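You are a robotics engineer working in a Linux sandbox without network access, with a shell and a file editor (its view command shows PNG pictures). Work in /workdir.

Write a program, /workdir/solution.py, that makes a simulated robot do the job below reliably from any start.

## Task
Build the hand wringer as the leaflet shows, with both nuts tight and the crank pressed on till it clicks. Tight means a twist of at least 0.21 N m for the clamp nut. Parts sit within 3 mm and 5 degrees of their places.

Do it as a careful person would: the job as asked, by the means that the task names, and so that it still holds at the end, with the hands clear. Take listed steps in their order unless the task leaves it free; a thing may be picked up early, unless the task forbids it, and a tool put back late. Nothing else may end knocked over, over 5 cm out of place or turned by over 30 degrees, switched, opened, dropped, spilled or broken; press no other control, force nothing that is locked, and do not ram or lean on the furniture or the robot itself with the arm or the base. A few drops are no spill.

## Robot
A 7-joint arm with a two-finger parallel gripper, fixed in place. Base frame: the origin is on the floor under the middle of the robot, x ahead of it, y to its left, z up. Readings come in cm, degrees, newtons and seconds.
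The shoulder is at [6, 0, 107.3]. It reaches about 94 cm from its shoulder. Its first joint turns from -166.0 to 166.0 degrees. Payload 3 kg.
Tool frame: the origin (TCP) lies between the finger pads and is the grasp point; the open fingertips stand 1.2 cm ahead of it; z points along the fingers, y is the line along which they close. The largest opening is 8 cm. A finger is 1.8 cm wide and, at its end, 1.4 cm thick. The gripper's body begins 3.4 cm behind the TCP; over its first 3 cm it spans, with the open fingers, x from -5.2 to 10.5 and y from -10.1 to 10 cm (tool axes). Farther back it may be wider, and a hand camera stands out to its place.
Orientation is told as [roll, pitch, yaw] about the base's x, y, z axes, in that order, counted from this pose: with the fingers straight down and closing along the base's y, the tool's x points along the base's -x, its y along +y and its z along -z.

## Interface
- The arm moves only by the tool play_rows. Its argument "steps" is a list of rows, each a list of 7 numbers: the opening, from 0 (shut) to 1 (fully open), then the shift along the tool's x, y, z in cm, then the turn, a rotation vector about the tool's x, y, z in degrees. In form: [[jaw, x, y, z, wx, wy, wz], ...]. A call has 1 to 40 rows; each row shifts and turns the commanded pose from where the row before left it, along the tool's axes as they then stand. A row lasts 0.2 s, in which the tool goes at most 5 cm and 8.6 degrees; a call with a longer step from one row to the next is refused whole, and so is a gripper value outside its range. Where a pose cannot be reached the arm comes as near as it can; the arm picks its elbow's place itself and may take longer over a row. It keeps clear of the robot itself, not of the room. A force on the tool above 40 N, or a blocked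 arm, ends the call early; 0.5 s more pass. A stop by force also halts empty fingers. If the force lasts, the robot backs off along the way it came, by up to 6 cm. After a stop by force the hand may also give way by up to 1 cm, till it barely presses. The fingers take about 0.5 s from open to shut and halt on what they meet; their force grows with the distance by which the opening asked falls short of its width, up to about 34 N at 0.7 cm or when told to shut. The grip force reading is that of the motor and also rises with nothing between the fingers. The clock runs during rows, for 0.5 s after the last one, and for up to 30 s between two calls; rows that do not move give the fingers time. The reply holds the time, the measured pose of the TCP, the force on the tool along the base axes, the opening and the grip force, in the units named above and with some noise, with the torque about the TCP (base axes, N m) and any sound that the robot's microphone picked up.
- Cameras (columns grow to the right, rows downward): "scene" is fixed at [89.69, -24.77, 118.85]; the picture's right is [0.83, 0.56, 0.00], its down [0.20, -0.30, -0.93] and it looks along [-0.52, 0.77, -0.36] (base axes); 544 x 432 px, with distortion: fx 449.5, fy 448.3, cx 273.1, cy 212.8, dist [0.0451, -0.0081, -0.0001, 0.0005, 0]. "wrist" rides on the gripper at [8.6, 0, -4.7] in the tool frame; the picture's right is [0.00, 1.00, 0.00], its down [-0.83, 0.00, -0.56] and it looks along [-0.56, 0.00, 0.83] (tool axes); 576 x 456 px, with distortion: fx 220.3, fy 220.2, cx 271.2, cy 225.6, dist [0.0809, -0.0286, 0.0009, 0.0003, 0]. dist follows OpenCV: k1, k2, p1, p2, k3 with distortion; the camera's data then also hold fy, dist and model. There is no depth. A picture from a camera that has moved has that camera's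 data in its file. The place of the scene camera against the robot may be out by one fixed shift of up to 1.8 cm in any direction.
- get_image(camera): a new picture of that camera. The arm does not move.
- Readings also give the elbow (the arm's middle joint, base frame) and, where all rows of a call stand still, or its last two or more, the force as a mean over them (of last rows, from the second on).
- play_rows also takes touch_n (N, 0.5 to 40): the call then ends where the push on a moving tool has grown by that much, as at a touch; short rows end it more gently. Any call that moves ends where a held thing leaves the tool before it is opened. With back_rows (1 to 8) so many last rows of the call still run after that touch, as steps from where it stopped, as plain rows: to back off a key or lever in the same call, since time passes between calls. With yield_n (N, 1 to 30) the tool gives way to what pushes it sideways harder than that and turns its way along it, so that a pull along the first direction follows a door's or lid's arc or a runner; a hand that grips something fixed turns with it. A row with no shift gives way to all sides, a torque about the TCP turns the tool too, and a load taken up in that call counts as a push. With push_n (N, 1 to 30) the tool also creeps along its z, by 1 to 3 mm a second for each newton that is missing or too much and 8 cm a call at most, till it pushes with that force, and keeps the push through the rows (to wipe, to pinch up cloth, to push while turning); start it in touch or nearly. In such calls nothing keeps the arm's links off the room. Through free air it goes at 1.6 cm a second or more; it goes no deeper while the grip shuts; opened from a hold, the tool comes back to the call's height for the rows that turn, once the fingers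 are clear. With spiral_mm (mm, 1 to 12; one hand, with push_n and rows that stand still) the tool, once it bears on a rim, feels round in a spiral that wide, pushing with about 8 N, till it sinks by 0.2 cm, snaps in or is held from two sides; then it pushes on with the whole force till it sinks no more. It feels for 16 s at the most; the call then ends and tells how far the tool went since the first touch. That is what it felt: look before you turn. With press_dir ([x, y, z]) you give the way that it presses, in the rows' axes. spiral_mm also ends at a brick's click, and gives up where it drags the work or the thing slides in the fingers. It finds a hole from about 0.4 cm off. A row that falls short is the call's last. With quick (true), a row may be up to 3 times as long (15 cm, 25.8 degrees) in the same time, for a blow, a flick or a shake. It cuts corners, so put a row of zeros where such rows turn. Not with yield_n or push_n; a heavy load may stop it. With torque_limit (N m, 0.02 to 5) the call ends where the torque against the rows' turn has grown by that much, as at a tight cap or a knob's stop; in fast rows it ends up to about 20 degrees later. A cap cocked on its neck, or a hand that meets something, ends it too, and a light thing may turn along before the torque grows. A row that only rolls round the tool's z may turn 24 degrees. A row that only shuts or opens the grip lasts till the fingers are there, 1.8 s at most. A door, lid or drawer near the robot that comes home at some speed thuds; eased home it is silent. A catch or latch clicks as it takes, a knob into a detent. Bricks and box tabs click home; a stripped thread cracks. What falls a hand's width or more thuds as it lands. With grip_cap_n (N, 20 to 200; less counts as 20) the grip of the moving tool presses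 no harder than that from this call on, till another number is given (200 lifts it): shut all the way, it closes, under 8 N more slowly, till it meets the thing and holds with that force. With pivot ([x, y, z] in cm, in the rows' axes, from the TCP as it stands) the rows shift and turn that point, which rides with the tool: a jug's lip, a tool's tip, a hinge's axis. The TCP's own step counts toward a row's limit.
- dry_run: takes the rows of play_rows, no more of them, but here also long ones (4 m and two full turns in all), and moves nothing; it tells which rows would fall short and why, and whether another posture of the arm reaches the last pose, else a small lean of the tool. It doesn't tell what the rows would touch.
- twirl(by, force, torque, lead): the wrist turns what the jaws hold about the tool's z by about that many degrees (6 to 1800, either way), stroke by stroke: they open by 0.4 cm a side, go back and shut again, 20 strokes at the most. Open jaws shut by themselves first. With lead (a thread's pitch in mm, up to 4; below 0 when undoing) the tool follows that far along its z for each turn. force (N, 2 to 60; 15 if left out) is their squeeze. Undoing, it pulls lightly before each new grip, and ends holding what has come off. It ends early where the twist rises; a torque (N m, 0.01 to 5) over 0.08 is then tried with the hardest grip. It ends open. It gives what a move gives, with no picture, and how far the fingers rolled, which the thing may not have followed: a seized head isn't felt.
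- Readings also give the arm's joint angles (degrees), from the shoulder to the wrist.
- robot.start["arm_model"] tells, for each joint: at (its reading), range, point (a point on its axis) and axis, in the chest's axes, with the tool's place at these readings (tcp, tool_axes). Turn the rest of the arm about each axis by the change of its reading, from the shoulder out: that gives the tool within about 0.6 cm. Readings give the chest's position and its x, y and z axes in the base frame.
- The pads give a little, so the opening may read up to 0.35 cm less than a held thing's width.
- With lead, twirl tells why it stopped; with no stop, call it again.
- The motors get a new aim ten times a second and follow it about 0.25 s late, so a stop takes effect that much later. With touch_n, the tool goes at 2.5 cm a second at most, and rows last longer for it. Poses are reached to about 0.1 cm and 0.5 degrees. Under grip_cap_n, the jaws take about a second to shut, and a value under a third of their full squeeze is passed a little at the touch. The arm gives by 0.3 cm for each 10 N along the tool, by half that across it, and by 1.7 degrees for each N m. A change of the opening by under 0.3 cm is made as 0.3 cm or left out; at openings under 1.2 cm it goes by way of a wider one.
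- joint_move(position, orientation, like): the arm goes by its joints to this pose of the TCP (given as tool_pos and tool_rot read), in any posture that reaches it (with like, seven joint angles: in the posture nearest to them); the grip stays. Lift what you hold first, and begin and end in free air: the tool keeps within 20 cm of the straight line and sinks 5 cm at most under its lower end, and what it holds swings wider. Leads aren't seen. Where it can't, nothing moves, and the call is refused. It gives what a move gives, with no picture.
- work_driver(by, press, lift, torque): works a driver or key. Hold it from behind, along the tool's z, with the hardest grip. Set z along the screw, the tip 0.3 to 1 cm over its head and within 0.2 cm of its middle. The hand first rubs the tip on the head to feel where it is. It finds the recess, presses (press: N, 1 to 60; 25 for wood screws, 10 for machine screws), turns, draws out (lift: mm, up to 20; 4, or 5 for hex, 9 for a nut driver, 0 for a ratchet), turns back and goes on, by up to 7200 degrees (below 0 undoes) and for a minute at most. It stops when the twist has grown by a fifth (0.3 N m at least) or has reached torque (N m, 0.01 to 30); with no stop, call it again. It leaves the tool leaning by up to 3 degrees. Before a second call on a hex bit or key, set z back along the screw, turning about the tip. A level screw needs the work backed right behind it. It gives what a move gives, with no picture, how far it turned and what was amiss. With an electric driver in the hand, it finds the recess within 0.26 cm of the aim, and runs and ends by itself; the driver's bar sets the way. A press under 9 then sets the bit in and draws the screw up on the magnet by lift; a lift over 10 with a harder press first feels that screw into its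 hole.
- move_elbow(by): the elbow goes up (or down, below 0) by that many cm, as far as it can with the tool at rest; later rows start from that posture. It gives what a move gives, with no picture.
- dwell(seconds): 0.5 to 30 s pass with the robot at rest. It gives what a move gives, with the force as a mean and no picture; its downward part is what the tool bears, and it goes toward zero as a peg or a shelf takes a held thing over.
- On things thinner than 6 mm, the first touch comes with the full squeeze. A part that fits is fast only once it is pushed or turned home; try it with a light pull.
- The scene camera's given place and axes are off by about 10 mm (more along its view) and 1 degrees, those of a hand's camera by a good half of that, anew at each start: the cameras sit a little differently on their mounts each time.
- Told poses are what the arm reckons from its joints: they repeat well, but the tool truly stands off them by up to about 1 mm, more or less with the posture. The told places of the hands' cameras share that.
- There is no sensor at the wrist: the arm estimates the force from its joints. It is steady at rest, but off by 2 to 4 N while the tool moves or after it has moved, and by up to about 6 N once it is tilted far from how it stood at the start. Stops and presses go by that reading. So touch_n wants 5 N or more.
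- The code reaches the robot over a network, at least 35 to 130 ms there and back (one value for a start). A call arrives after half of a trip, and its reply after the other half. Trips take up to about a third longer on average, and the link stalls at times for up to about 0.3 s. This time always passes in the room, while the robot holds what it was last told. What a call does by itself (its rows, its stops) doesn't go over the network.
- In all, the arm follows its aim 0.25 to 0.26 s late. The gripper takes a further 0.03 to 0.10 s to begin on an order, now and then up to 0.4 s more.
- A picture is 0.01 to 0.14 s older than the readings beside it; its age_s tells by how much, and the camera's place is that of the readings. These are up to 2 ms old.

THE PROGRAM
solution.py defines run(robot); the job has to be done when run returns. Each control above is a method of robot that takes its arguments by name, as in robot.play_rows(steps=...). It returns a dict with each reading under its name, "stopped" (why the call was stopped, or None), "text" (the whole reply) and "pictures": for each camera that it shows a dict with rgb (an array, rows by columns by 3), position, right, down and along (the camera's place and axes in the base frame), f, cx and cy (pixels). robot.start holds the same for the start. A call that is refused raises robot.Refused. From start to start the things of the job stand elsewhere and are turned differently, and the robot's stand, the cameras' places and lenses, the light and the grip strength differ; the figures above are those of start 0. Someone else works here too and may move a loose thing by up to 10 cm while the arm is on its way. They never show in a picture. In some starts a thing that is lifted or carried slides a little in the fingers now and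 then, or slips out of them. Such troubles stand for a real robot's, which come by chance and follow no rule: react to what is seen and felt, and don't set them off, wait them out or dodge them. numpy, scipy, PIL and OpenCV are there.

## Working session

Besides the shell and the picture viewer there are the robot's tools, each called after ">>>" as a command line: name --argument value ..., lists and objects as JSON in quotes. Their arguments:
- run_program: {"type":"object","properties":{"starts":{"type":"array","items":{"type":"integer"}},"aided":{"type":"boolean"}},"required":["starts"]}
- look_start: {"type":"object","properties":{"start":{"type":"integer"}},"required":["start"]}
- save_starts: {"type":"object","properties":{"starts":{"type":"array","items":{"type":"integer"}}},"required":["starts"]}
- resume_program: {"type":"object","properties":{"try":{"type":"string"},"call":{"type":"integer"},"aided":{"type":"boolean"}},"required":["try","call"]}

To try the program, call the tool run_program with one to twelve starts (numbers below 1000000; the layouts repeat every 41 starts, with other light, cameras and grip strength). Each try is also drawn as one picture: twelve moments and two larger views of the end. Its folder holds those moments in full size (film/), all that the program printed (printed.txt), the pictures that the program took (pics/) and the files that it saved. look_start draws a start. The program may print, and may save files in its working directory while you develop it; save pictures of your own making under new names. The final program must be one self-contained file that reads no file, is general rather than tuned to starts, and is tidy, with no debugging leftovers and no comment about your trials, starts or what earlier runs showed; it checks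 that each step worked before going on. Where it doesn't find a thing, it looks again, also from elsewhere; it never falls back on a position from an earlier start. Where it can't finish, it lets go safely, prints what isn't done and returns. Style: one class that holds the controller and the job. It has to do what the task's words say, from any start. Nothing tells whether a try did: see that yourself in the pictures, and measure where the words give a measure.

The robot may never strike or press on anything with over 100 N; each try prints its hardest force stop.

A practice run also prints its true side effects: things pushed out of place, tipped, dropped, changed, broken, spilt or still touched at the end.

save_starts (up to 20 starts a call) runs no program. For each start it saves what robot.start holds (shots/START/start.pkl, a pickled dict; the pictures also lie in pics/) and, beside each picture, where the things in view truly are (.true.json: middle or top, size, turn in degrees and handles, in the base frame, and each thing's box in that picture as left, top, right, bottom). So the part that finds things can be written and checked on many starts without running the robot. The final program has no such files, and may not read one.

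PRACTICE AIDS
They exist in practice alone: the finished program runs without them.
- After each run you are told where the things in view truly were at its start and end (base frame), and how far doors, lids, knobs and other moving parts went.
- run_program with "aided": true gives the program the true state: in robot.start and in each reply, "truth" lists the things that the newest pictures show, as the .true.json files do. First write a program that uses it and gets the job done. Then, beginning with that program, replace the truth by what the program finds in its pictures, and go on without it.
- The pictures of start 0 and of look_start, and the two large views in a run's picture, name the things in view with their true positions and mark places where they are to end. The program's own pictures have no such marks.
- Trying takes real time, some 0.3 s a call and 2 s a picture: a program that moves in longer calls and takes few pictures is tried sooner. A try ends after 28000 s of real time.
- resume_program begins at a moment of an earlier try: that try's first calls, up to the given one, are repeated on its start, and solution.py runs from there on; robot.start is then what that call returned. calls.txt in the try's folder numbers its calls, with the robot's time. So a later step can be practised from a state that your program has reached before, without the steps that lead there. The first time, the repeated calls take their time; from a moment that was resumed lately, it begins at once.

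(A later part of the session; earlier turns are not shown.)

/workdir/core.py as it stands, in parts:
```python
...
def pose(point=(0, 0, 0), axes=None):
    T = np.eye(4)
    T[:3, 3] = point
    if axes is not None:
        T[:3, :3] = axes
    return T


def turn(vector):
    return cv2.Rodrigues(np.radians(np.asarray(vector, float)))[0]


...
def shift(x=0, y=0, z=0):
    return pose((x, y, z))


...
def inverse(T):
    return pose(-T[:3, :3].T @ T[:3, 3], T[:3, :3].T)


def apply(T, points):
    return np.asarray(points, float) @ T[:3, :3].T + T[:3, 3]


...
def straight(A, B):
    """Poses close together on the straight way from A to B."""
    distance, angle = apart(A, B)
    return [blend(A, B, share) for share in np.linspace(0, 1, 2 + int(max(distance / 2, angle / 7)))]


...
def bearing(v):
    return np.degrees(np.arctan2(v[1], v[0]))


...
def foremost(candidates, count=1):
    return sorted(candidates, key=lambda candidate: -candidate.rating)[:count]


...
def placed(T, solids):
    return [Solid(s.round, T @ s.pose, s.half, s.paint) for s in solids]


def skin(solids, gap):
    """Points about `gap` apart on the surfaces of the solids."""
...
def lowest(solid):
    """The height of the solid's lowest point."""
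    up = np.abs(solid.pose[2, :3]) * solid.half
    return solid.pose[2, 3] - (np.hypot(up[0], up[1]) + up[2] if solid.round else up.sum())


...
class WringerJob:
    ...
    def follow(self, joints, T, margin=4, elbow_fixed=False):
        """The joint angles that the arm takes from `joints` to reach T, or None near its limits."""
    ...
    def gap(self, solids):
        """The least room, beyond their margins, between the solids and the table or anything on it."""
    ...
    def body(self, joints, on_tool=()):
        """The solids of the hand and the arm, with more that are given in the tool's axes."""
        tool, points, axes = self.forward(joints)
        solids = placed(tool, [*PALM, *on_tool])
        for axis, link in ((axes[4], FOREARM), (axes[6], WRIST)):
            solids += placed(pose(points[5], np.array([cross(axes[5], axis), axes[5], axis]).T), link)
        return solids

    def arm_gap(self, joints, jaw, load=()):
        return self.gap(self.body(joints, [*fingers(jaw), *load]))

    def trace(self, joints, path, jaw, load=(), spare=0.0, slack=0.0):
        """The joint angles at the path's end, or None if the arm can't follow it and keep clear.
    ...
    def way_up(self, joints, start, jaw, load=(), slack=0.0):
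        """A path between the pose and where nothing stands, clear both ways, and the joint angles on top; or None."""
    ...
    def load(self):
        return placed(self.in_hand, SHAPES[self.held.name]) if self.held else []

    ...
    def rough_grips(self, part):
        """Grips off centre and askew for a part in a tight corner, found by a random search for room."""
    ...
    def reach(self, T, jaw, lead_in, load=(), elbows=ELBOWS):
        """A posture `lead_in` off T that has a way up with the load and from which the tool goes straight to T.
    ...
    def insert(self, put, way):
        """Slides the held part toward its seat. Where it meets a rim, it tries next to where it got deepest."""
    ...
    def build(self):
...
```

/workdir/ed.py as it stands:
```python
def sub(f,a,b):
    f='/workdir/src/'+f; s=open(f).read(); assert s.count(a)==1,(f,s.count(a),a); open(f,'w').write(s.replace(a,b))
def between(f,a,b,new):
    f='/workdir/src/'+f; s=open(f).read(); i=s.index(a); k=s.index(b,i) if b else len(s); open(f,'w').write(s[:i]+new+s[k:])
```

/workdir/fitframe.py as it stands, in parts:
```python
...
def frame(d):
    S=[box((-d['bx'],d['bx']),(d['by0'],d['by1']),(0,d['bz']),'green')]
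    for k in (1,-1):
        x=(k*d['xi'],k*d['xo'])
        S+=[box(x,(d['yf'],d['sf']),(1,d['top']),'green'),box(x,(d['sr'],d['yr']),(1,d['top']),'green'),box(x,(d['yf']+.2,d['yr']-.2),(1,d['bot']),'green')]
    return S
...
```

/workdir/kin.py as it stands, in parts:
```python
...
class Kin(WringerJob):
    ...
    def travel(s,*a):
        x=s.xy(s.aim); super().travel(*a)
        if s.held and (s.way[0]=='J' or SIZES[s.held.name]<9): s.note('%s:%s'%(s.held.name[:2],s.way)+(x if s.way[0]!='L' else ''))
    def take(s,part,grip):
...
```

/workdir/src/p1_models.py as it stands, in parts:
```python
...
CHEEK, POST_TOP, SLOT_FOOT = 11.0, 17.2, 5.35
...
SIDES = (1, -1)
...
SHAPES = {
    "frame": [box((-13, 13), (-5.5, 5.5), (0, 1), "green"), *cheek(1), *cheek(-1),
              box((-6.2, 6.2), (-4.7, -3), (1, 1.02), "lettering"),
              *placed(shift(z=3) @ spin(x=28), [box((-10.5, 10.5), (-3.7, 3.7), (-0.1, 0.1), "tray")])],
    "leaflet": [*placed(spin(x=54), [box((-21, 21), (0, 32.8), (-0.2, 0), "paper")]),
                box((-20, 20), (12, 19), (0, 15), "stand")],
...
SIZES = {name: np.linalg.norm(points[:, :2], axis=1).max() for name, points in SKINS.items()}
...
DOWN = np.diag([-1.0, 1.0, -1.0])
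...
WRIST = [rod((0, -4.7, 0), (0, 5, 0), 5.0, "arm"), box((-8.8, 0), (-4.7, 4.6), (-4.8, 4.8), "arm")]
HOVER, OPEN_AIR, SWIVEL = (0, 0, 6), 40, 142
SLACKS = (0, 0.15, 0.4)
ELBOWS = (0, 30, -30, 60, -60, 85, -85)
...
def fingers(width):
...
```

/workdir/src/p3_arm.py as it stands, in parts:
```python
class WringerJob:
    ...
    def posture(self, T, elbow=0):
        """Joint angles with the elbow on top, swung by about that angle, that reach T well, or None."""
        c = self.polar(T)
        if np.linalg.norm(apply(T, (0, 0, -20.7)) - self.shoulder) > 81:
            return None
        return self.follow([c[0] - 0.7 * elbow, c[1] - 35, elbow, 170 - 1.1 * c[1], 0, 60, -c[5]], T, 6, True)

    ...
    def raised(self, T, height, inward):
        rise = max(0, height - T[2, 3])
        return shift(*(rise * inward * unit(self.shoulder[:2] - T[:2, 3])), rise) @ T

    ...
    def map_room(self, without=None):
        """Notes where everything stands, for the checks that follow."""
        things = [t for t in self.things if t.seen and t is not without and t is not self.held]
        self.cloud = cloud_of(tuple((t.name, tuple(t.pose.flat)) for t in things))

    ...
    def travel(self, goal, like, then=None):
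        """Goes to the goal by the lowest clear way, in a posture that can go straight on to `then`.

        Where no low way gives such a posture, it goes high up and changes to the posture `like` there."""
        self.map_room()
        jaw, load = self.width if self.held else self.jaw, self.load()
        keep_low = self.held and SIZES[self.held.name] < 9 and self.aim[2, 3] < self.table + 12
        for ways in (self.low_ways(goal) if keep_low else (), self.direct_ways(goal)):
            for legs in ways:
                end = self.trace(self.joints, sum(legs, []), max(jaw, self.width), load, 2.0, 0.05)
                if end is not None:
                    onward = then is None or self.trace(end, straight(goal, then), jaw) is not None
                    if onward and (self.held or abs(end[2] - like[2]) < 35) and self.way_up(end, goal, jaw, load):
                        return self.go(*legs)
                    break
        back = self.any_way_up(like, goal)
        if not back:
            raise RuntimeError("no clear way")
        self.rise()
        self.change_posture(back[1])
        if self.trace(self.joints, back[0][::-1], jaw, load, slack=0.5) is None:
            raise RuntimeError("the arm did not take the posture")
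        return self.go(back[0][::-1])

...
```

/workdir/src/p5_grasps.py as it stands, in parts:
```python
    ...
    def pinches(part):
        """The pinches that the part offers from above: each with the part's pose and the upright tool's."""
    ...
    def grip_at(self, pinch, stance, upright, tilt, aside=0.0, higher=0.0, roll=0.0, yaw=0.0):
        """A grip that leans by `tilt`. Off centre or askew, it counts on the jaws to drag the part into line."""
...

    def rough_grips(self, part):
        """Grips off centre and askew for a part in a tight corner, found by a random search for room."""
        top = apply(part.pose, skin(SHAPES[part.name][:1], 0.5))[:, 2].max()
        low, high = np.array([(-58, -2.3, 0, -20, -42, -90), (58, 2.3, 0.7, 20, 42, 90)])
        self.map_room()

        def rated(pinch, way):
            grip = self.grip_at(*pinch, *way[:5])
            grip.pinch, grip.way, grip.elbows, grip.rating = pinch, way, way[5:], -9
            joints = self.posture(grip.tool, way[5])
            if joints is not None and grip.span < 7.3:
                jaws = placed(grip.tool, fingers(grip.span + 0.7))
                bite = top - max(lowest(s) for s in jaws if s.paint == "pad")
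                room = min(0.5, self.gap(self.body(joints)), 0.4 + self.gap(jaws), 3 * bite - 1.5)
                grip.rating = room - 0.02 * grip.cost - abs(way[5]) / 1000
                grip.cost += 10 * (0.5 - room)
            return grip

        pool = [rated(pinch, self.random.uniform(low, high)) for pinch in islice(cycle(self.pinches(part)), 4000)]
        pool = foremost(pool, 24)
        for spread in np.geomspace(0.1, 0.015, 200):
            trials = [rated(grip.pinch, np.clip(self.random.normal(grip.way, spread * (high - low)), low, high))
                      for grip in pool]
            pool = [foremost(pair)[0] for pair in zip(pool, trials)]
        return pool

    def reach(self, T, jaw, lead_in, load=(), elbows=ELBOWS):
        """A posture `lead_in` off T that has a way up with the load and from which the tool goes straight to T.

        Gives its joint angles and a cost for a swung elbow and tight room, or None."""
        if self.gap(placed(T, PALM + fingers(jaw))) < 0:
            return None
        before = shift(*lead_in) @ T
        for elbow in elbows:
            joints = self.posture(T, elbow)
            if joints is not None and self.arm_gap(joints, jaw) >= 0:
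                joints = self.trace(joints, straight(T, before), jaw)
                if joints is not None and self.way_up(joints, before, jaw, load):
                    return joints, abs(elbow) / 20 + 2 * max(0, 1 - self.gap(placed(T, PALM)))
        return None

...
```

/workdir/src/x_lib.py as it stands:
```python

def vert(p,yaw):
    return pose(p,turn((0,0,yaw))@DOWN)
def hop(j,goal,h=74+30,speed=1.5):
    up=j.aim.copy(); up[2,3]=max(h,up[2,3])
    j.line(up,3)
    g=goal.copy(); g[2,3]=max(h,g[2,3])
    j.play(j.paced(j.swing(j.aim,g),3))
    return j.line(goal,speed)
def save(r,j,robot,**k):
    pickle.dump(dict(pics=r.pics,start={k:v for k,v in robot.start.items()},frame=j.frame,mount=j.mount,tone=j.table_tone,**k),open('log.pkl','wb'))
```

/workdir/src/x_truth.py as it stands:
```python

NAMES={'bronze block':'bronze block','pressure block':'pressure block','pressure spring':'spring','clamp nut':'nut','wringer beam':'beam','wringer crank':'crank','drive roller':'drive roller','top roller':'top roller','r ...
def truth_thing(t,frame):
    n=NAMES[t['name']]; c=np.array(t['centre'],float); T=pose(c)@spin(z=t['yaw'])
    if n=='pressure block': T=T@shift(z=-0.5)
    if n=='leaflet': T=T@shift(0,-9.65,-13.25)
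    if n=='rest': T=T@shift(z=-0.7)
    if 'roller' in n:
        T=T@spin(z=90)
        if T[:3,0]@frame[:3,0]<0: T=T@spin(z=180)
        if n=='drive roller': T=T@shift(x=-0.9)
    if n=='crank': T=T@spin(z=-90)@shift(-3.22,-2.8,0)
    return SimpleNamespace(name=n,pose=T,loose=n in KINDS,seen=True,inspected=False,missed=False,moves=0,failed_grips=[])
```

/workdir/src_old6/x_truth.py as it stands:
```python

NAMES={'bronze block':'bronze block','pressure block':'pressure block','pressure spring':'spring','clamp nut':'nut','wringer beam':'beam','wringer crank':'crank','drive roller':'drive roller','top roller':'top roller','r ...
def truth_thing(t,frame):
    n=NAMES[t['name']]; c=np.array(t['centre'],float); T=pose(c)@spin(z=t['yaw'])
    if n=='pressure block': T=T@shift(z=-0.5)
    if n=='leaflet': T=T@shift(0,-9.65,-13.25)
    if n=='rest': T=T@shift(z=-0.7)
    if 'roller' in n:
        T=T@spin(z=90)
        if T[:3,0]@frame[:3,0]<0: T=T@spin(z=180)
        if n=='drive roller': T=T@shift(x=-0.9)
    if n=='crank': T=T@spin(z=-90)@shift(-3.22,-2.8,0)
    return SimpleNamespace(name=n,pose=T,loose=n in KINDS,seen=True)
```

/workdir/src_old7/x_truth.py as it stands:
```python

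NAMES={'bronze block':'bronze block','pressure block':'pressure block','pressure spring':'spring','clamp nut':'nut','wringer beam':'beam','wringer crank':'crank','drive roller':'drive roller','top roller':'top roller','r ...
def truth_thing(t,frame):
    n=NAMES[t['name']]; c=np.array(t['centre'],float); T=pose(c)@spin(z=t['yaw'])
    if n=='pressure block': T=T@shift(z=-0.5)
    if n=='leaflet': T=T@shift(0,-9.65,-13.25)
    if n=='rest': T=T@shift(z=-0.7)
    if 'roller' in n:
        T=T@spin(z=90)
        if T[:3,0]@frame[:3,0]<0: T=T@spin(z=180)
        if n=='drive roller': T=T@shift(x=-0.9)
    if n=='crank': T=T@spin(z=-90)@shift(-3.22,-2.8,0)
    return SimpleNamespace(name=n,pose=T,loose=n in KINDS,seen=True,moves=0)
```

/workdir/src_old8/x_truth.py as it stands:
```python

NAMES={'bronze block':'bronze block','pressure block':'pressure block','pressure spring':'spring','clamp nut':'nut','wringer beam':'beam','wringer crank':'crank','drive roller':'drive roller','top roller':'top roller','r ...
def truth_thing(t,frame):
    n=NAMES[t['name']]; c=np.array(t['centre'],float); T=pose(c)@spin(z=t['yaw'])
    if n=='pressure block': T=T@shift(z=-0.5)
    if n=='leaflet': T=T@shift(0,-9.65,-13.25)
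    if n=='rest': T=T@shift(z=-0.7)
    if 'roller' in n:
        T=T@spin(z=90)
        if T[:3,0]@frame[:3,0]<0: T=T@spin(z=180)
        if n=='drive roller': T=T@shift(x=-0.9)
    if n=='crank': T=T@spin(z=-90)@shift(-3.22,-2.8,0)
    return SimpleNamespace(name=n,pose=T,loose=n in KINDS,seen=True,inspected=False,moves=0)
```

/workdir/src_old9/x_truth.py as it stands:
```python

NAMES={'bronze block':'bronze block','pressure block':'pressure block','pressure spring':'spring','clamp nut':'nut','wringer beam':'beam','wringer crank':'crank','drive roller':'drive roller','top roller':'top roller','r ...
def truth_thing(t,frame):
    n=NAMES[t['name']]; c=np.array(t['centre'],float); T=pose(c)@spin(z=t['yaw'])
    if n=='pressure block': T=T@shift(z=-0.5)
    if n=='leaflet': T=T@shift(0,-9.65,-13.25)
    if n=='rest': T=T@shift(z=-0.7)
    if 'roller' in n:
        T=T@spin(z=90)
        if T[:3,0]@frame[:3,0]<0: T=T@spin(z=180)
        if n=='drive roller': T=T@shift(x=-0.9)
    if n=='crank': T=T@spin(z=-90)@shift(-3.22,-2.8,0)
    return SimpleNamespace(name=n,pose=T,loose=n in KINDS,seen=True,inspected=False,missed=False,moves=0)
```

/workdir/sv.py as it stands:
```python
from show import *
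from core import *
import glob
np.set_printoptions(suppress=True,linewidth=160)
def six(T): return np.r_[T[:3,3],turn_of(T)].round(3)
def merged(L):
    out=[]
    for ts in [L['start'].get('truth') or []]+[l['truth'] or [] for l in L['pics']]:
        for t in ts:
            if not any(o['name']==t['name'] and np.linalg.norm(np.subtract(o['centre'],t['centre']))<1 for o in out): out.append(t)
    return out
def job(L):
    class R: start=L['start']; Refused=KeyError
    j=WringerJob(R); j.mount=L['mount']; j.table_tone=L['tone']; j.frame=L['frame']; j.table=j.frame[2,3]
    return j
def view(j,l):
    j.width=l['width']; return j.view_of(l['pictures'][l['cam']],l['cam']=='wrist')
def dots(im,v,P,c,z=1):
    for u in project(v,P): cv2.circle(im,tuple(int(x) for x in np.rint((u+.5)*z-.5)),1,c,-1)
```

```bash
cd /workdir && cat > /tmp/k2.py <<'E'
import sys; sys.path.insert(0,'/workdir')
from kin import *
class K(Kin):
    def low_ways(s,goal):
        for i,w in enumerate(super().low_ways(goal)):
            if i<6:
                path=sum(w,[]); q=s.joints; marks=np.r_[0,np.cumsum([max(d,a/6) for d,a in map(apart,path,path[1:])])]
                why='ok'
                for T,m in zip(path[1:],marks[1:]):
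                    q2=s.follow(q,T,3.6); want=np.clip(.15*min(m,marks[-1]-m)-.3,0,2)-.05
                    if q2 is None: why='IK %s %s'%(apply(inverse(s.frame),T[:3,3]).round(),q.round()); break
                    q=q2
                    if s.arm_gap(q,s.width,s.load())<want:
                        B=s.body(q,[*fingers(s.width),*s.load()]); g=[s.gap([b]) for b in B]
                        why='gap %.1f<%.1f at %s solid %d %s'%(min(g),want,apply(inverse(s.frame),T[:3,3]).round(),np.argmin(g),B[np.argmin(g)].paint); break
                print(s.held.name,apply(inverse(s.frame),s.aim[:3,3]).round(),i,why)
            yield w
j=K(16); j.build()
E
python3 /tmp/k2.py 2>&1 | head -70
```

```text
bronze block [-11. -25.   8.] 0 gap 1.6<1.9 at [ -2. -12.   8.] solid 17 bronze
bronze block [-11. -25.   8.] 1 gap 0.3<1.9 at [ 1. -9. 11.] solid 1 hand
bronze block [-11. -25.   8.] 2 gap 1.6<1.9 at [ -2. -13.   8.] solid 17 bronze
bronze block [-11. -25.   8.] 3 gap 0.3<1.9 at [ 1. -9. 11.] solid 1 hand
bronze block [-11. -25.   8.] 4 gap 1.7<1.9 at [ -2. -13.   8.] solid 17 bronze
bronze block [-11. -25.   8.] 5 gap 0.3<1.9 at [  2. -10.  11.] solid 1 hand
bronze block [36. -2.  8.] 0 gap 0.6<1.9 at [23.  4.  8.] solid 6 hand
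bronze block [36. -2.  8.] 1 gap 0.8<1.9 at [23.  4. 11.] solid 6 hand
bronze block [36. -2.  8.] 2 gap 0.7<1.9 at [23.  4.  8.] solid 6 hand
bronze block [36. -2.  8.] 3 gap 1.0<1.9 at [23.  4. 11.] solid 6 hand
bronze block [36. -2.  8.] 4 gap 1.4<1.8 at [24.  4.  8.] solid 6 hand
bronze block [36. -2.  8.] 5 gap 1.7<1.9 at [24.  4. 11.] solid 6 hand
pressure block [ 18. -13.   8.] 0 gap 1.3<1.9 at [21. -5.  8.] solid 1 hand
pressure block [ 18. -13.   8.] 1 gap 1.3<1.9 at [21. -5. 11.] solid 1 hand
pressure block [ 18. -13.   8.] 2 ok
pressure block [-1.  9.  7.] 0 gap -0.3<0.5 at [4. 7. 7.] solid 2 hand
pressure block [-1.  9.  7.] 1 gap 0.4<0.9 at [ 4.  7. 10.] solid 1 hand
pressure block [-1.  9.  7.] 2 gap -0.3<0.5 at [4. 7. 7.] solid 2 hand
pressure block [-1.  9.  7.] 3 gap 0.4<0.9 at [ 4.  7. 10.] solid 1 hand
pressure block [-1.  9.  7.] 4 gap -0.3<0.5 at [4. 7. 7.] solid 2 hand
pressure block [-1.  9.  7.] 5 gap 0.4<0.9 at [ 4.  7. 10.] solid 1 hand
pressure block [26. -8.  8.] 0 gap -1.6<0.7 at [20. -4.  8.] solid 1 hand
pressure block [26. -8.  8.] 1 gap 0.4<0.8 at [22. -5. 11.] solid 1 hand
pressure block [26. -8.  8.] 2 gap -1.2<0.6 at [21. -4.  8.] solid 1 hand
pressure block [26. -8.  8.] 3 gap 0.7<0.7 at [22. -5. 11.] solid 1 hand
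pressure block [26. -8.  8.] 4 gap -1.2<0.6 at [21. -4.  8.] solid 1 hand
pressure block [26. -8.  8.] 5 gap 0.7<0.8 at [23. -5. 11.] solid 1 hand
spring [  9. -15.   8.] 0 gap -0.7<0.2 at [ 11. -12.   8.] solid 1 hand
spring [  9. -15.   8.] 1 gap 0.2<0.4 at [ 10. -13.  11.] solid 1 hand
spring [  9. -15.   8.] 2 gap -0.3<0.2 at [ 11. -12.   8.] solid 1 hand
spring [  9. -15.   8.] 3 gap 0.4<0.4 at [ 11. -13.  11.] solid 1 hand
spring [  9. -15.   8.] 4 gap -0.0<0.2 at [ 12. -12.   8.] solid 1 hand
spring [  9. -15.   8.] 5 gap 0.1<0.6 at [ 12. -12.  11.] solid 1 hand
spring [19. -1.  8.] 0 gap -1.0<-0.0 at [17. -0.  8.] solid 2 hand
spring [19. -1.  8.] 1 gap -0.6<0.4 at [17. -0. 11.] solid 2 hand
spring [19. -1.  8.] 2 gap -0.9<-0.0 at [17. -0.  8.] solid 2 hand
spring [19. -1.  8.] 3 gap -0.6<0.4 at [17. -0. 11.] solid 2 hand
spring [19. -1.  8.] 4 gap -0.8<-0.0 at [17. -0.  8.] solid 2 hand
spring [19. -1.  8.] 5 gap -0.5<0.4 at [17. -0. 11.] solid 2 hand
nut [ 27. -18.   7.] 0 gap 0.3<1.9 at [23.  2.  7.] solid 1 hand
nut [ 27. -18.   7.] 1 gap 0.3<1.9 at [23.  2. 10.] solid 1 hand
nut [ 27. -18.   7.] 2 ok
nut [29.  2.  7.] 0 gap -0.4<0.7 at [22.  5.  7.] solid 6 hand
nut [29.  2.  7.] 1 gap -0.4<1.2 at [22.  5. 10.] solid 1 hand
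nut [29.  2.  7.] 2 gap -0.4<0.7 at [22.  5.  7.] solid 6 hand
nut [29.  2.  7.] 3 gap -0.4<1.2 at [22.  5. 10.] solid 1 hand
nut [29.  2.  7.] 4 gap -0.2<0.7 at [23.  5.  7.] solid 6 hand
nut [29.  2.  7.] 5 gap -0.2<1.1 at [23.  5. 10.] solid 6 hand
The wringer is built.
```

```bash
cd /workdir && cat > /tmp/edit2.py <<'E'
from ed import *
between('p3_arm.py','    def low_ways(self','    def direct_ways','''    def low_ways(self, goal):
        """Ways on which a small part stays just over the table, round the frame's front, till it is by the goal."""
        start, end = (apply(inverse(self.frame), T[:3, 3]) for T in (self.aim, goal))
        beside = end * (3, 0, 0) if end[2] > POST_TOP else end
        cos, sin = np.cos(np.radians(np.arange(15, 180, 30))), np.sin(np.radians(np.arange(15, 180, 30)))
        for room, height in product((13, 15, 17, 20), start[2] + np.array([0, 3])):
            ring = np.c_[CHEEK * np.sign(cos) + room * cos, -room * sin, height + 0 * sin]
            i, k = (np.linalg.norm(ring - point, axis=1).argmin() for point in (start, beside))
            spots = apply(self.frame, ring[np.linspace(i, k, max(2, abs(k - i) + 1)).astype(int)])
            stops = [pose(spots[0], self.aim[:3, :3])] + [pose(spot, goal[:3, :3]) for spot in spots[1:]]
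            first, last = self.raised(self.aim, spots[0, 2], 0), self.raised(stops[-1], goal[2, 3], 0)
            yield [straight(self.aim, first) + straight(first, stops[0]), sum(map(self.swing, stops, stops[1:]), []),
                   straight(stops[-1], last), straight(last, goal)]

''')
E
PYTHONPATH=. python3 /tmp/edit2.py && ./mk.sh x_lib.py x_truth.py e_job.py && time python3 kin.py 0 16 24 3 5 7
```

```text
 0 ok    57s jm5 pre[l27 e0]>(-16,10)r79 ROUGH10.4 pr:L5 br:L7 br:L7 pr:L2 pr:L2 spr[l0 e-62] sp:JM(7,13)r78 spr[l0 e64] sp:L6 nu:L2 nut[l35 e-1]>(15,11)r77 nu:JM(15,11)r77 nu:L4 cra>(-24,-1)r73
16 ok    19s jm2 br:L3 br:L3 pr:L4 pre[l0 e34]>(-1,9)r66 pr:D12(-1,9)r66 pr:L2 sp:L4 sp:L6 nu:L0 nu:L4 cra>(-25,0)r69
24 ok    37s jm7 pre[l7 e63]>(-7,10)r75 pr:D12(-7,10)r75 br:L7 br:L7 dri[l7 e-36] pr:L2 pr:L2 spr[l0 e34] sp:L2 sp:L6 nu:L0 nu:L6 cra>(-26,2)r77
 3 ok    52s jm2 br:D0(-20,-24)r43 br:L7 pr:L6 pr:L2 sp:D0(-8,13)r69 sp:L6 nut[l21 e0]>(3,12)r66 nu:D12(3,12)r67 nu:L4 nut[l28 e-0]>(9,10)r64 nu:D15(9,11)r65 nu:L2 cra>(-27,7)r71
 5 ok    12s jm6 br:L3 br:L3 pr:D0(-20,-21)r46 pre[l21 e-1] pr:JM(18,8)r59 sp:L2 sp:D0(38,4)r60 nu:L0 nu:D3(39,-1)r56 cra[l0 e-64]
 7 ok    37s jm3 br:L5 br:L3 pr:L4 pr:L6 sp:L2 sp:L6 nut[l0 e34] nu:L0 nut[l28 e0]>(-4,11)r69 nu:D12(-4,11)r69 nu:L4 cra[l0 e-33]
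real	1m50.052s
user	3m34.635s
sys	0m0.168s
```

```bash
cd /workdir && sed -i 's/keep_low = self.held and SIZES\[self.held.name\] < 9 /keep_low = self.held and SIZES[self.held.name] < 10 /' src/p3_arm.py && sed -i 's/SIZES\[s.held.name\]<9/SIZES[s.held.name]<10/' kin.py && ./mk.sh x_lib.py x_truth.py e_job.py && cat > /tmp/c72.py <<'E'
import os; os.environ['OMP_NUM_THREADS']=os.environ['OPENBLAS_NUM_THREADS']='1'
import sys,time; sys.path.insert(0,'/workdir')
from sv import *
L=load('040_start72'); j=job(L)
j.__dict__.update(pickle.loads(L['states'][15]))
for t in j.things: t.failed_grips=[]
print([(t.name,apply(inverse(j.frame),t.pose[:3,3]).round(1).tolist(),round(bearing((inverse(j.frame)@t.pose)[:3,0]))) for t in j.things])
part=[t for t in j.things if t.name=='bronze block'][1]
for k in range(2):
    t=time.time(); G=j.rough_grips(part); print(time.time()-t)
    for g in foremost(G,8):
        q=j.posture(g.tool,g.way[5]); j.map_room()
        B=j.body(q,fingers(g.span+.7)); gs=[j.gap([b]) for b in B]
        print('%.2f'%g.rating,g.pinch.axis,g.way.round(1),q.round(),np.round(gs,1)[[i for i in range(len(gs)) if gs[i]<.6]],[i for i in range(len(gs)) if gs[i]<.6], bool(j.reach(g.tool,g.span+.7,HOVER,placed(g.in_hand,SHAPES[part.name]),g.elbows)))
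E
python3 /tmp/c72.py; ls runs | grep start31; grep -h "take bronze" -A6 runs/035_start31/log.txt | cut -c1-170 | head -30
```

```text
[('bronze block', [25.9, -14.1, 1.1], 70), ('nut', [24.0, 9.4, 0.8], 65), ('spring', [21.6, -13.5, 1.2], 114), ('nut', [16.9, -22.5, 0.8], -114), ('spring', [16.6, -1.3, 1.2], -99), ('pressure block', [8.7, 11.9, 0.9], 105), ('frame', [0.0, 0.0, 0.0], 0), ('leaflet', [-2.0, 16.6, 0.0], -2), ('top roller', [-5.4, -21.0, 2.7], -180), ('rest', [-5.4, -17.9, -0.0], 0), ('drive roller', [-5.5, -14.7, 2.7], 0), ('bronze block', [-11.7, 11.7, 1.1], -40), ('pressure block', [-21.4, -14.9, 0.9], -70), ('crank', [-28.1, -6.4, 1.0], -2), ('beam', [-43.1, -2.3, 0.6], -25)]
12.957138538360596
029_start31
031_start31Traceback (most recent call last):
  File "/tmp/c72.py", line 14, in <module>
    print('%.2f'%g.rating,g.pinch.axis,g.way.round(1),q.round(),np.round(gs,1)[[i for i in range(len(gs)) if gs[i]<.6]],[i for i in range(len(gs)) if gs[i]<.6], bool(j.reach(g.tool,g.span+.7,HOVER,placed(g.in_hand,SHAPES[part.name]),g.elbows)))
                          ^^^^^^^^^^^^
AttributeError: 'tuple' object has no attribute 'axis'
grep: runs/035_start31/log.txt: No such file or directory
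```

View /workdir/runs/040_start72/film.png

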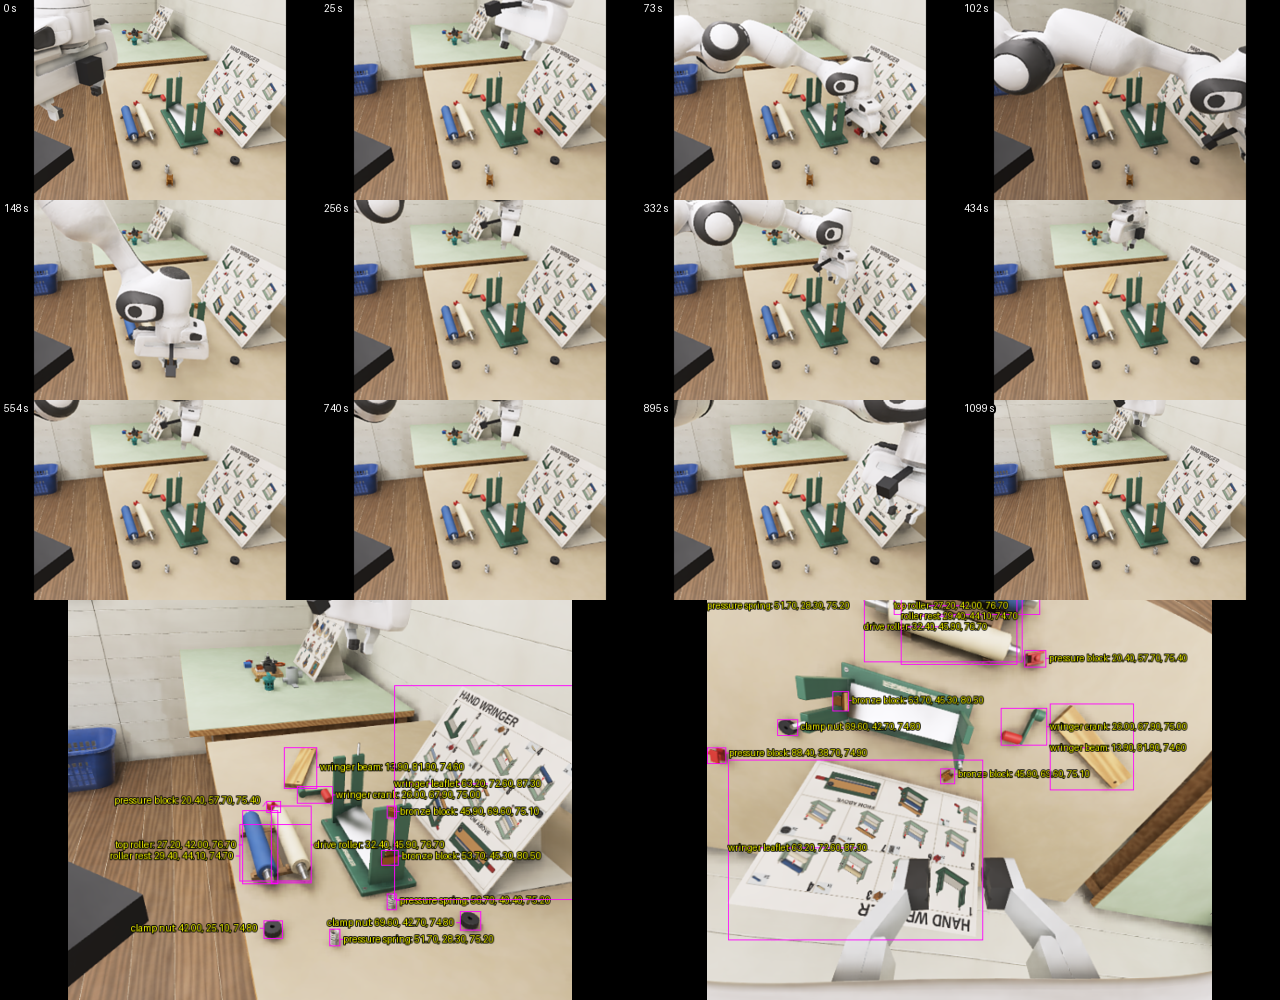

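```bash
cd /workdir && sed -i 's/g.pinch.axis/g.pinch[0].axis/' /tmp/c72.py && python3 /tmp/c72.py; cat runs/029_start31/printed.txt | cut -c1-200 | head -30
```

```text
[('bronze block', [25.9, -14.1, 1.1], 70), ('nut', [24.0, 9.4, 0.8], 65), ('spring', [21.6, -13.5, 1.2], 114), ('nut', [16.9, -22.5, 0.8], -114), ('spring', [16.6, -1.3, 1.2], -99), ('pressure block', [8.7, 11.9, 0.9], 105), ('frame', [0.0, 0.0, 0.0], 0), ('leaflet', [-2.0, 16.6, 0.0], -2), ('top roller', [-5.4, -21.0, 2.7], -180), ('rest', [-5.4, -17.9, -0.0], 0), ('drive roller', [-5.5, -14.7, 2.7], 0), ('bronze block', [-11.7, 11.7, 1.1], -40), ('pressure block', [-21.4, -14.9, 0.9], -70), ('crank', [-28.1, -6.4, 1.0], -2), ('beam', [-43.1, -2.3, 0.6], -25)]
16.876476049423218
-0.52 0 [ 22.5  -0.4   0.1 -15.    8.2  10.5] [50. 80. 11. 35. 18. 67. 45.] [-0.3  0.5  0.4  0.3 -0.3] [0, 9, 13, 14, 17] False
-0.64 0 [ 37.8   0.1   0.3  13.4  42.  -32.6] [ 79.  85. -33.  34.  -8.  66. -60.] [-0.3  0.2  0.3  0.5] [0, 9, 10, 13] False
-0.70 0 [-21.2   0.2   0.3  16.7   7.2  -2.8] [  56.   77.   -3.   40.   33.   65. -140.] [-0.1 -0.4  0.5  0.3  0.6 -0.5] [0, 3, 9, 10, 13, 17] False
-0.77 1 [ 34.1  -1.5   0.7   2.5 -42.  -22.9] [ 64.  75. -23.  49.  63.  69.  72.] [-0.4  0.1  0.6  0.1  0.1  0.4  0.4  0.4] [0, 1, 10, 13, 14, 15, 16, 17] False
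-0.78 0 [ 37.5   1.9   0.3   6.9  42.  -37.1] [ 82.  85. -37.  37.  -0.  70. -66.] [-0.4 -0.4 -0.2 -0.1  0.3  0.3] [0, 9, 10, 11, 12, 13] False
-0.79 0 [ 31.1  -2.    0.3 -10.  -26.3 -68.1] [ 103.   93.  -68.   65.   63.   41. -163.] [-0.3 -0.3  0.3  0.2 -0.4 -0.3] [1, 6, 13, 14, 20, 21] False
-0.84 1 [-28.5  -1.2   0.4   1.8  12.7  59.3] [ 19.  86.  59.  70. -79.  35.   5.] [-0.6 -0.5 -0.6 -0.5  0.1  0.3  0.4 -0.5 -0.2] [1, 3, 4, 6, 8, 9, 10, 17, 21] False
-0.86 1 [ 31.   -1.4   0.4   3.5 -42.   -2.7] [55. 74. -3. 48. 38. 63. 80.] [-0.5  0.1  0.4  0.2  0.2 -0.1 -0.1  0.5  0.4 -0.4] [0, 1, 6, 9, 10, 13, 14, 15, 16, 17] False
16.34522008895874
-0.46 0 [-27.    2.1   0.7  -1.7  33.3 -21.6] [  61.   81.  -22.   35.   50.   77. -111.] [-0.1  0.4  0.3  0.2  0.6  0.1  0.4] [0, 1, 9, 10, 11, 13, 17] False
-0.52 0 [ 21.9  -0.4   0.5 -14.3  -8.3 -65.8] [  86.   92.  -66.   37.   45.   67. -135.] [-0.2  0.1  0.4  0.3 -0.1 -0. ] [1, 6, 13, 14, 20, 21] False
-0.59 0 [ 22.9  -0.7   0.4 -13.4  -9.1 -52.4] [  86.   86.  -52.   42.   30.   60. -133.] [-0.3 -0.   0.4  0.3 -0.3 -0.2] [1, 6, 13, 14, 20, 21] False
-0.60 0 [27.7 -1.6  0.7  0.3 34.6 47.6] [ 36.  85.  48.  40. -22.  68.  86.] [-0.2  0.4  0.1  0.5  0.  -0.1] [0, 1, 9, 13, 14, 17] False
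-0.61 0 [ 28.1  -2.    0.3   2.6  40.5 -11.9] [ 59.  76. -12.  44.  43.  69.  74.] [-0.2  0.4  0.1  0.4 -0.1 -0.1  0.3  0.3 -0.2] [0, 1, 9, 10, 13, 14, 15, 16, 17] False
-0.66 0 [ 38.5   0.1   0.1  13.9  42.  -32.7] [ 80.  85. -33.  36.  -9.  65. -59.] [-0.3  0.3  0.3  0.5] [0, 9, 10, 13] False
-0.70 0 [36.9 -0.1  0.7 14.1 42.  14.2] [ 63.  82.  14.  35. -57.  72. -49.] [-0.3  0.1  0.3 -0. ] [0, 9, 10, 20] False
-0.75 0 [-21.6   1.    0.7  12.5   7.7  44.5] [  40.   86.   45.   35.  -22.   69. -124.] [-0.4 -0.2  0.4  0.3  0.5 -0.4] [0, 3, 9, 10, 13, 17] False
70 None [0.07 0.34] [18.9 21.4  1.3 84.1 -0.3 66.5  0.4] [19.1 21.3  1.1 84.4 -0.5 66.3  0.3] [-2.8, 0.0, 1.7]
74 None [0.08 0.35] [19.  30.5  1.4 70.3 -0.5 71.3  0.5] [19.1 30.4  1.3 70.4 -0.7 71.2  0.3] [-2.8, 0.3, 1.0]
76 None [0.05 0.14] [19.2 36.1  1.3 61.1 -0.8 74.9  0.2] [19.2 36.   1.3 61.4 -0.8 74.6  0.4] [-2.4, -0.1, 0.3]
77 None [0.1 0.1] [19.3 39.6  1.3 55.3 -0.9 77.2  0.2] [19.3 39.3  1.2 55.9 -0.8 76.8  0.3] [-2.3, 0.3, 1.2]
78 None [0.06 0.14] [19.4 43.5  1.3 48.7 -0.9 79.9  0.2] [19.4 43.3  1.2 49.1 -0.9 79.6  0.3] [-1.1, 0.1, 0.6]
78.5 None [0.08 0.1 ] [19.4 45.8  1.3 44.6 -1.  81.6  0.2] [19.4 45.6  1.2 45.2 -0.9 81.2  0.3] [-1.7, -0.1, 1.4]
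79 None [0.12 0.1 ] [19.5 49.1  1.3 38.8 -1.  84.   0.2] [19.5 49.1  1.3 39.1 -1.  83.9  0.3] [-0.7, 0.2, 1.2]
79.5 None [0.1 0.1] [19.6 56.   1.4 26.6 -1.1 89.4  0.2] [19.7 56.   1.2 26.6 -1.  89.3  0.2] [0.1, -0.1, 1.2]
  #11 play_rows {'steps': 1} t 16.3 p [80.62, 27.22, 111.91] [0.0, -7.9, 20.1] F [-0.2, 0.2, 0.4] M [-0.02, -0.06, 0.0] w 8.0 0.1 q [20, 58, 1, 24, -1, 91, 0] out of reach, approached as far as the ar
80 None [0.59 0.14] [19.7 57.5  1.3 24.  -1.1 90.6  0.1] None [-0.2, 0.2, 0.4]
  #12 play_rows {'steps': 2} t 17.1 p [80.61, 27.19, 111.96] [0.0, -8.0, 20.1] F [-0.9, -0.2, 0.9] M [-0.03, -0.03, -0.02] w 8.0 0.0 q [20, 58, 1, 24, -1, 91, 0] out of reach, approached as far as the
80.5 None [1.1 0.1] [19.7 57.7  1.3 23.6 -1.1 90.7  0.1] None [-0.9, -0.2, 0.9]
  #13 play_rows {'steps': 4} t 18.3 p [80.67, 27.24, 111.85] [0.0, -8.1, 20.1] F [-0.9, 0.1, 1.1] M [0.0, -0.02, -0.01] w 8.0 0.1 q [20, 56, 1, 26, -1, 90, 0] out of reach, approached as far as the ar
81 the arm fell short [1.53 0.14] [19.7 56.5  1.3 25.9 -1.1 89.5  0.1] None [-0.9, 0.1, 1.1]
jm [-17.   49.6  60.   71.1 -45.3  71.9  19.7] [-16.8  49.7  59.8  70.8 -45.1  72.2  19.7] [0.05 0.22] [-1.9, 0.7, 1.9]
jm [ 59.   60.9 -75.   65.7  61.5  80.4 -23. ] [ 58.2  58.3 -70.8  66.   57.   78.4 -22. ] [0.04 0.23] [-0.9, -0.8, -0.2]
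jm [-17.   65.7  80.   60.9 -67.9  84.3  22.7] [-16.2  63.1  75.7  61.  -63.8  82.5  22. ] [0.06 0.32] [0.4, 0.9, -0.2]
```

```bash
cd /workdir && cat > /tmp/edit3.py <<'E'
from ed import *
between('p5_grasps.py','    def rough_grips','    def reach(self','''    def climb(self, rated, choices, bounds):
        """A random search: the best that `rated` gives for any of the choices, with settings within the bounds."""
        def trial(choice, settings):
            result = rated(choice, settings)
            result.choice, result.settings = choice, settings
            return result

        low, high = np.array(bounds).T
        pool = foremost([trial(choice, self.random.uniform(low, high)) for choice in islice(cycle(choices), 4000)], 24)
        for spread in np.geomspace(0.1, 0.015, 200):
            trials = [trial(best.choice, self.random.normal(best.settings, spread * (high - low)).clip(low, high))
                      for best in pool]
            pool = [foremost(pair)[0] for pair in zip(pool, trials)]
        return foremost(pool, len(pool))

    def rough_grips(self, part):
        """Grips off centre and askew for a part in a tight corner."""
        top = apply(part.pose, skin(SHAPES[part.name][:1], 0.5))[:, 2].max()
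        self.map_room()

        def rated(pinch, settings):
            grip = self.grip_at(*pinch, *settings[:5])
            grip.elbows, grip.rating = settings[5:], -9
            joints = self.posture(grip.tool, settings[5])
            if joints is not None and grip.span < 7.3:
                jaws = placed(grip.tool, fingers(grip.span + 0.7))
                bite = top - max(lowest(s) for s in jaws if s.paint == "pad")
                room = min(0.5, self.gap(self.body(joints)), 0.4 + self.gap(jaws), 3 * bite - 1.5)
                grip.rating = room - 0.02 * grip.cost - abs(settings[5]) / 1000
                grip.cost += 10 * (0.5 - room)
            return grip

        return self.climb(rated, self.pinches(part), [(-58, 58), (-2.3, 2.3), (0, 0.7), (-20, 20), (-42, 42), (-90, 90)])

    def roominess(self, point):
        """In how many of its stances the hand gets to the point."""
        tools = (pose(point, turn((0, 0, yaw)) @ turn((0, tilt, 0)) @ DOWN)
                 for yaw, tilt in product(range(0, 360, 15), (-25, 0, 25)))
        postures = (self.posture(T, elbow) for T, elbow in product(tools, (0, 50, -50)))
        return sum(joints is not None and self.arm_gap(joints, 4) > -0.5 for joints in postures)

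    def plan_shove(self, part):
        """A stroke in which one finger of the open hand pushes a small part to where there is more room, or None."""
        self.map_room(without=part)
        middle, behind = np.r_[part.pose[:2, 3], self.table + 1.5], SIZES[part.name] + 1.4
        ways = [turn((0, 0, heading))[:, 0] for heading in range(0, 360, 20)]
        ways = [way for way in ways if self.gap(placed(shift(*SHOVE * way, ) @ shift(z=0.5) @ part.pose,
                                                       SHAPES[part.name])) > 0.3]
        ways = sorted(ways, key=lambda way: -self.roominess(middle + SHOVE * way))[:4]

        def rated(choice, settings):
            way, side = choice
            tool = pose(middle, turn((*settings[:2], 0)) @ turn((0, 0, settings[2])) @ DOWN) @ shift(0, 4.7 * side, -0.4)
            tips = [lowest(s) for s in placed(tool, fingers(8)) if s.paint == "pad"]
            start, end = (shift(*by * way) @ shift(z=self.table + 0.6 - min(tips)) @ tool
                          for by in (-behind, SHOVE + 0.8 - behind))
            first = self.posture(start, settings[3])
            last = None if first is None else self.follow(first, end, 6)
            rating = -9 if last is None else min(self.arm_gap(first, 8), self.arm_gap(last, 8))
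            return SimpleNamespace(start=start, end=end, rating=rating - max(0, tips[side > 0] - min(tips) - 0.4))

        strokes = self.climb(rated, product(ways, SIDES), [(-35, 35), (-35, 35), (-180, 180), (-90, 90)]) if ways else ()
        for stroke in strokes:
            self.map_room()
            reached = self.reach(stroke.start, 8, HOVER, elbows=stroke.settings[3:])
            self.map_room(without=part)
            if reached:
                stroke.joints = reached[0]
                path = straight(shift(*HOVER) @ stroke.start, stroke.start) + straight(stroke.start, stroke.end)
                end = self.trace(stroke.joints, path, 8)
                if end is not None and self.way_up(end, stroke.end, 8):
                    return stroke
        return None

''')
sub('p1_models.py','''HOVER, OPEN_AIR, SWIVEL = (0, 0, 6), 40, 142
''','''HOVER, OPEN_AIR, SHOVE, SWIVEL = (0, 0, 6), 40, 5, 142
''')
E
PYTHONPATH=. python3 /tmp/edit3.py && ./mk.sh x_lib.py x_truth.py e_job.py && cat > /tmp/d72.py <<'E'
import os; os.environ['OMP_NUM_THREADS']=os.environ['OPENBLAS_NUM_THREADS']='1'
import sys,time; sys.path.insert(0,'/workdir')
from sv import *
L=load('040_start72'); j=job(L)
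j.__dict__.update(pickle.loads(L['states'][15]))
for t in j.things: t.failed_grips=[]
part=[t for t in j.things if t.name=='bronze block'][1]
j.map_room(without=part)
t=time.time()
for y in (13,11,9,7): print(y,[j.roominess(apply(j.frame,(x,y,1.5))) for x in range(-22,1,2)])
print(time.time()-t)
climb=j.climb
def c(*a):
    r=climb(*a)
    for s in r[:24:2]: print('%.2f'%s.rating,round(bearing(s.choice[0]@j.frame[:3,:3])),s.choice[1],s.settings.round())
    return r
j.climb=c
t=time.time(); s=j.plan_shove(part); print(time.time()-t)
if s: print(s.rating,six(inverse(j.frame)@s.start),six(inverse(j.frame)@s.end),s.joints.round())
E
python3 /tmp/d72.py
```

```text
13 [np.int64(7), np.int64(8), np.int64(4), np.int64(0), np.int64(0), np.int64(0), np.int64(0), np.int64(0), np.int64(1), np.int64(2), np.int64(2), np.int64(7)]
11 [np.int64(13), np.int64(10), np.int64(5), np.int64(0), np.int64(0), np.int64(0), np.int64(0), np.int64(0), np.int64(0), np.int64(2), np.int64(3), np.int64(22)]
9 [np.int64(17), np.int64(8), np.int64(20), np.int64(2), np.int64(4), np.int64(0), np.int64(0), np.int64(0), np.int64(0), np.int64(0), np.int64(19), np.int64(21)]
7 [np.int64(86), np.int64(33), np.int64(22), np.int64(5), np.int64(7), np.int64(2), np.int64(0), np.int64(0), np.int64(0), np.int64(13), np.int64(15), np.int64(21)]
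14.027241706848145
-0.14 -155 1 [24. 34. 75. 64.]
-0.33 -155 1 [ 23.  35.  83. -30.]
-0.46 -135 -1 [ 5. 15. -9. 72.]
-0.46 -135 -1 [ 4. 16. -9. 71.]
-0.49 165 1 [ 12.  30. 153. -57.]
-0.51 -135 1 [  6.  18. 164.  65.]
-0.54 -155 -1 [ 12.  31. -27.  33.]
-0.61 -115 -1 [ 19.  32. -38.  35.]
-0.66 -115 -1 [ 20.  33. -39. -41.]
-0.73 -135 1 [ 15.  30. 150. -67.]
-0.76 -115 -1 [ 15.  25. -26. -34.]
-0.81 -155 1 [  8.  25. 167. -40.]
24.90603518486023
```

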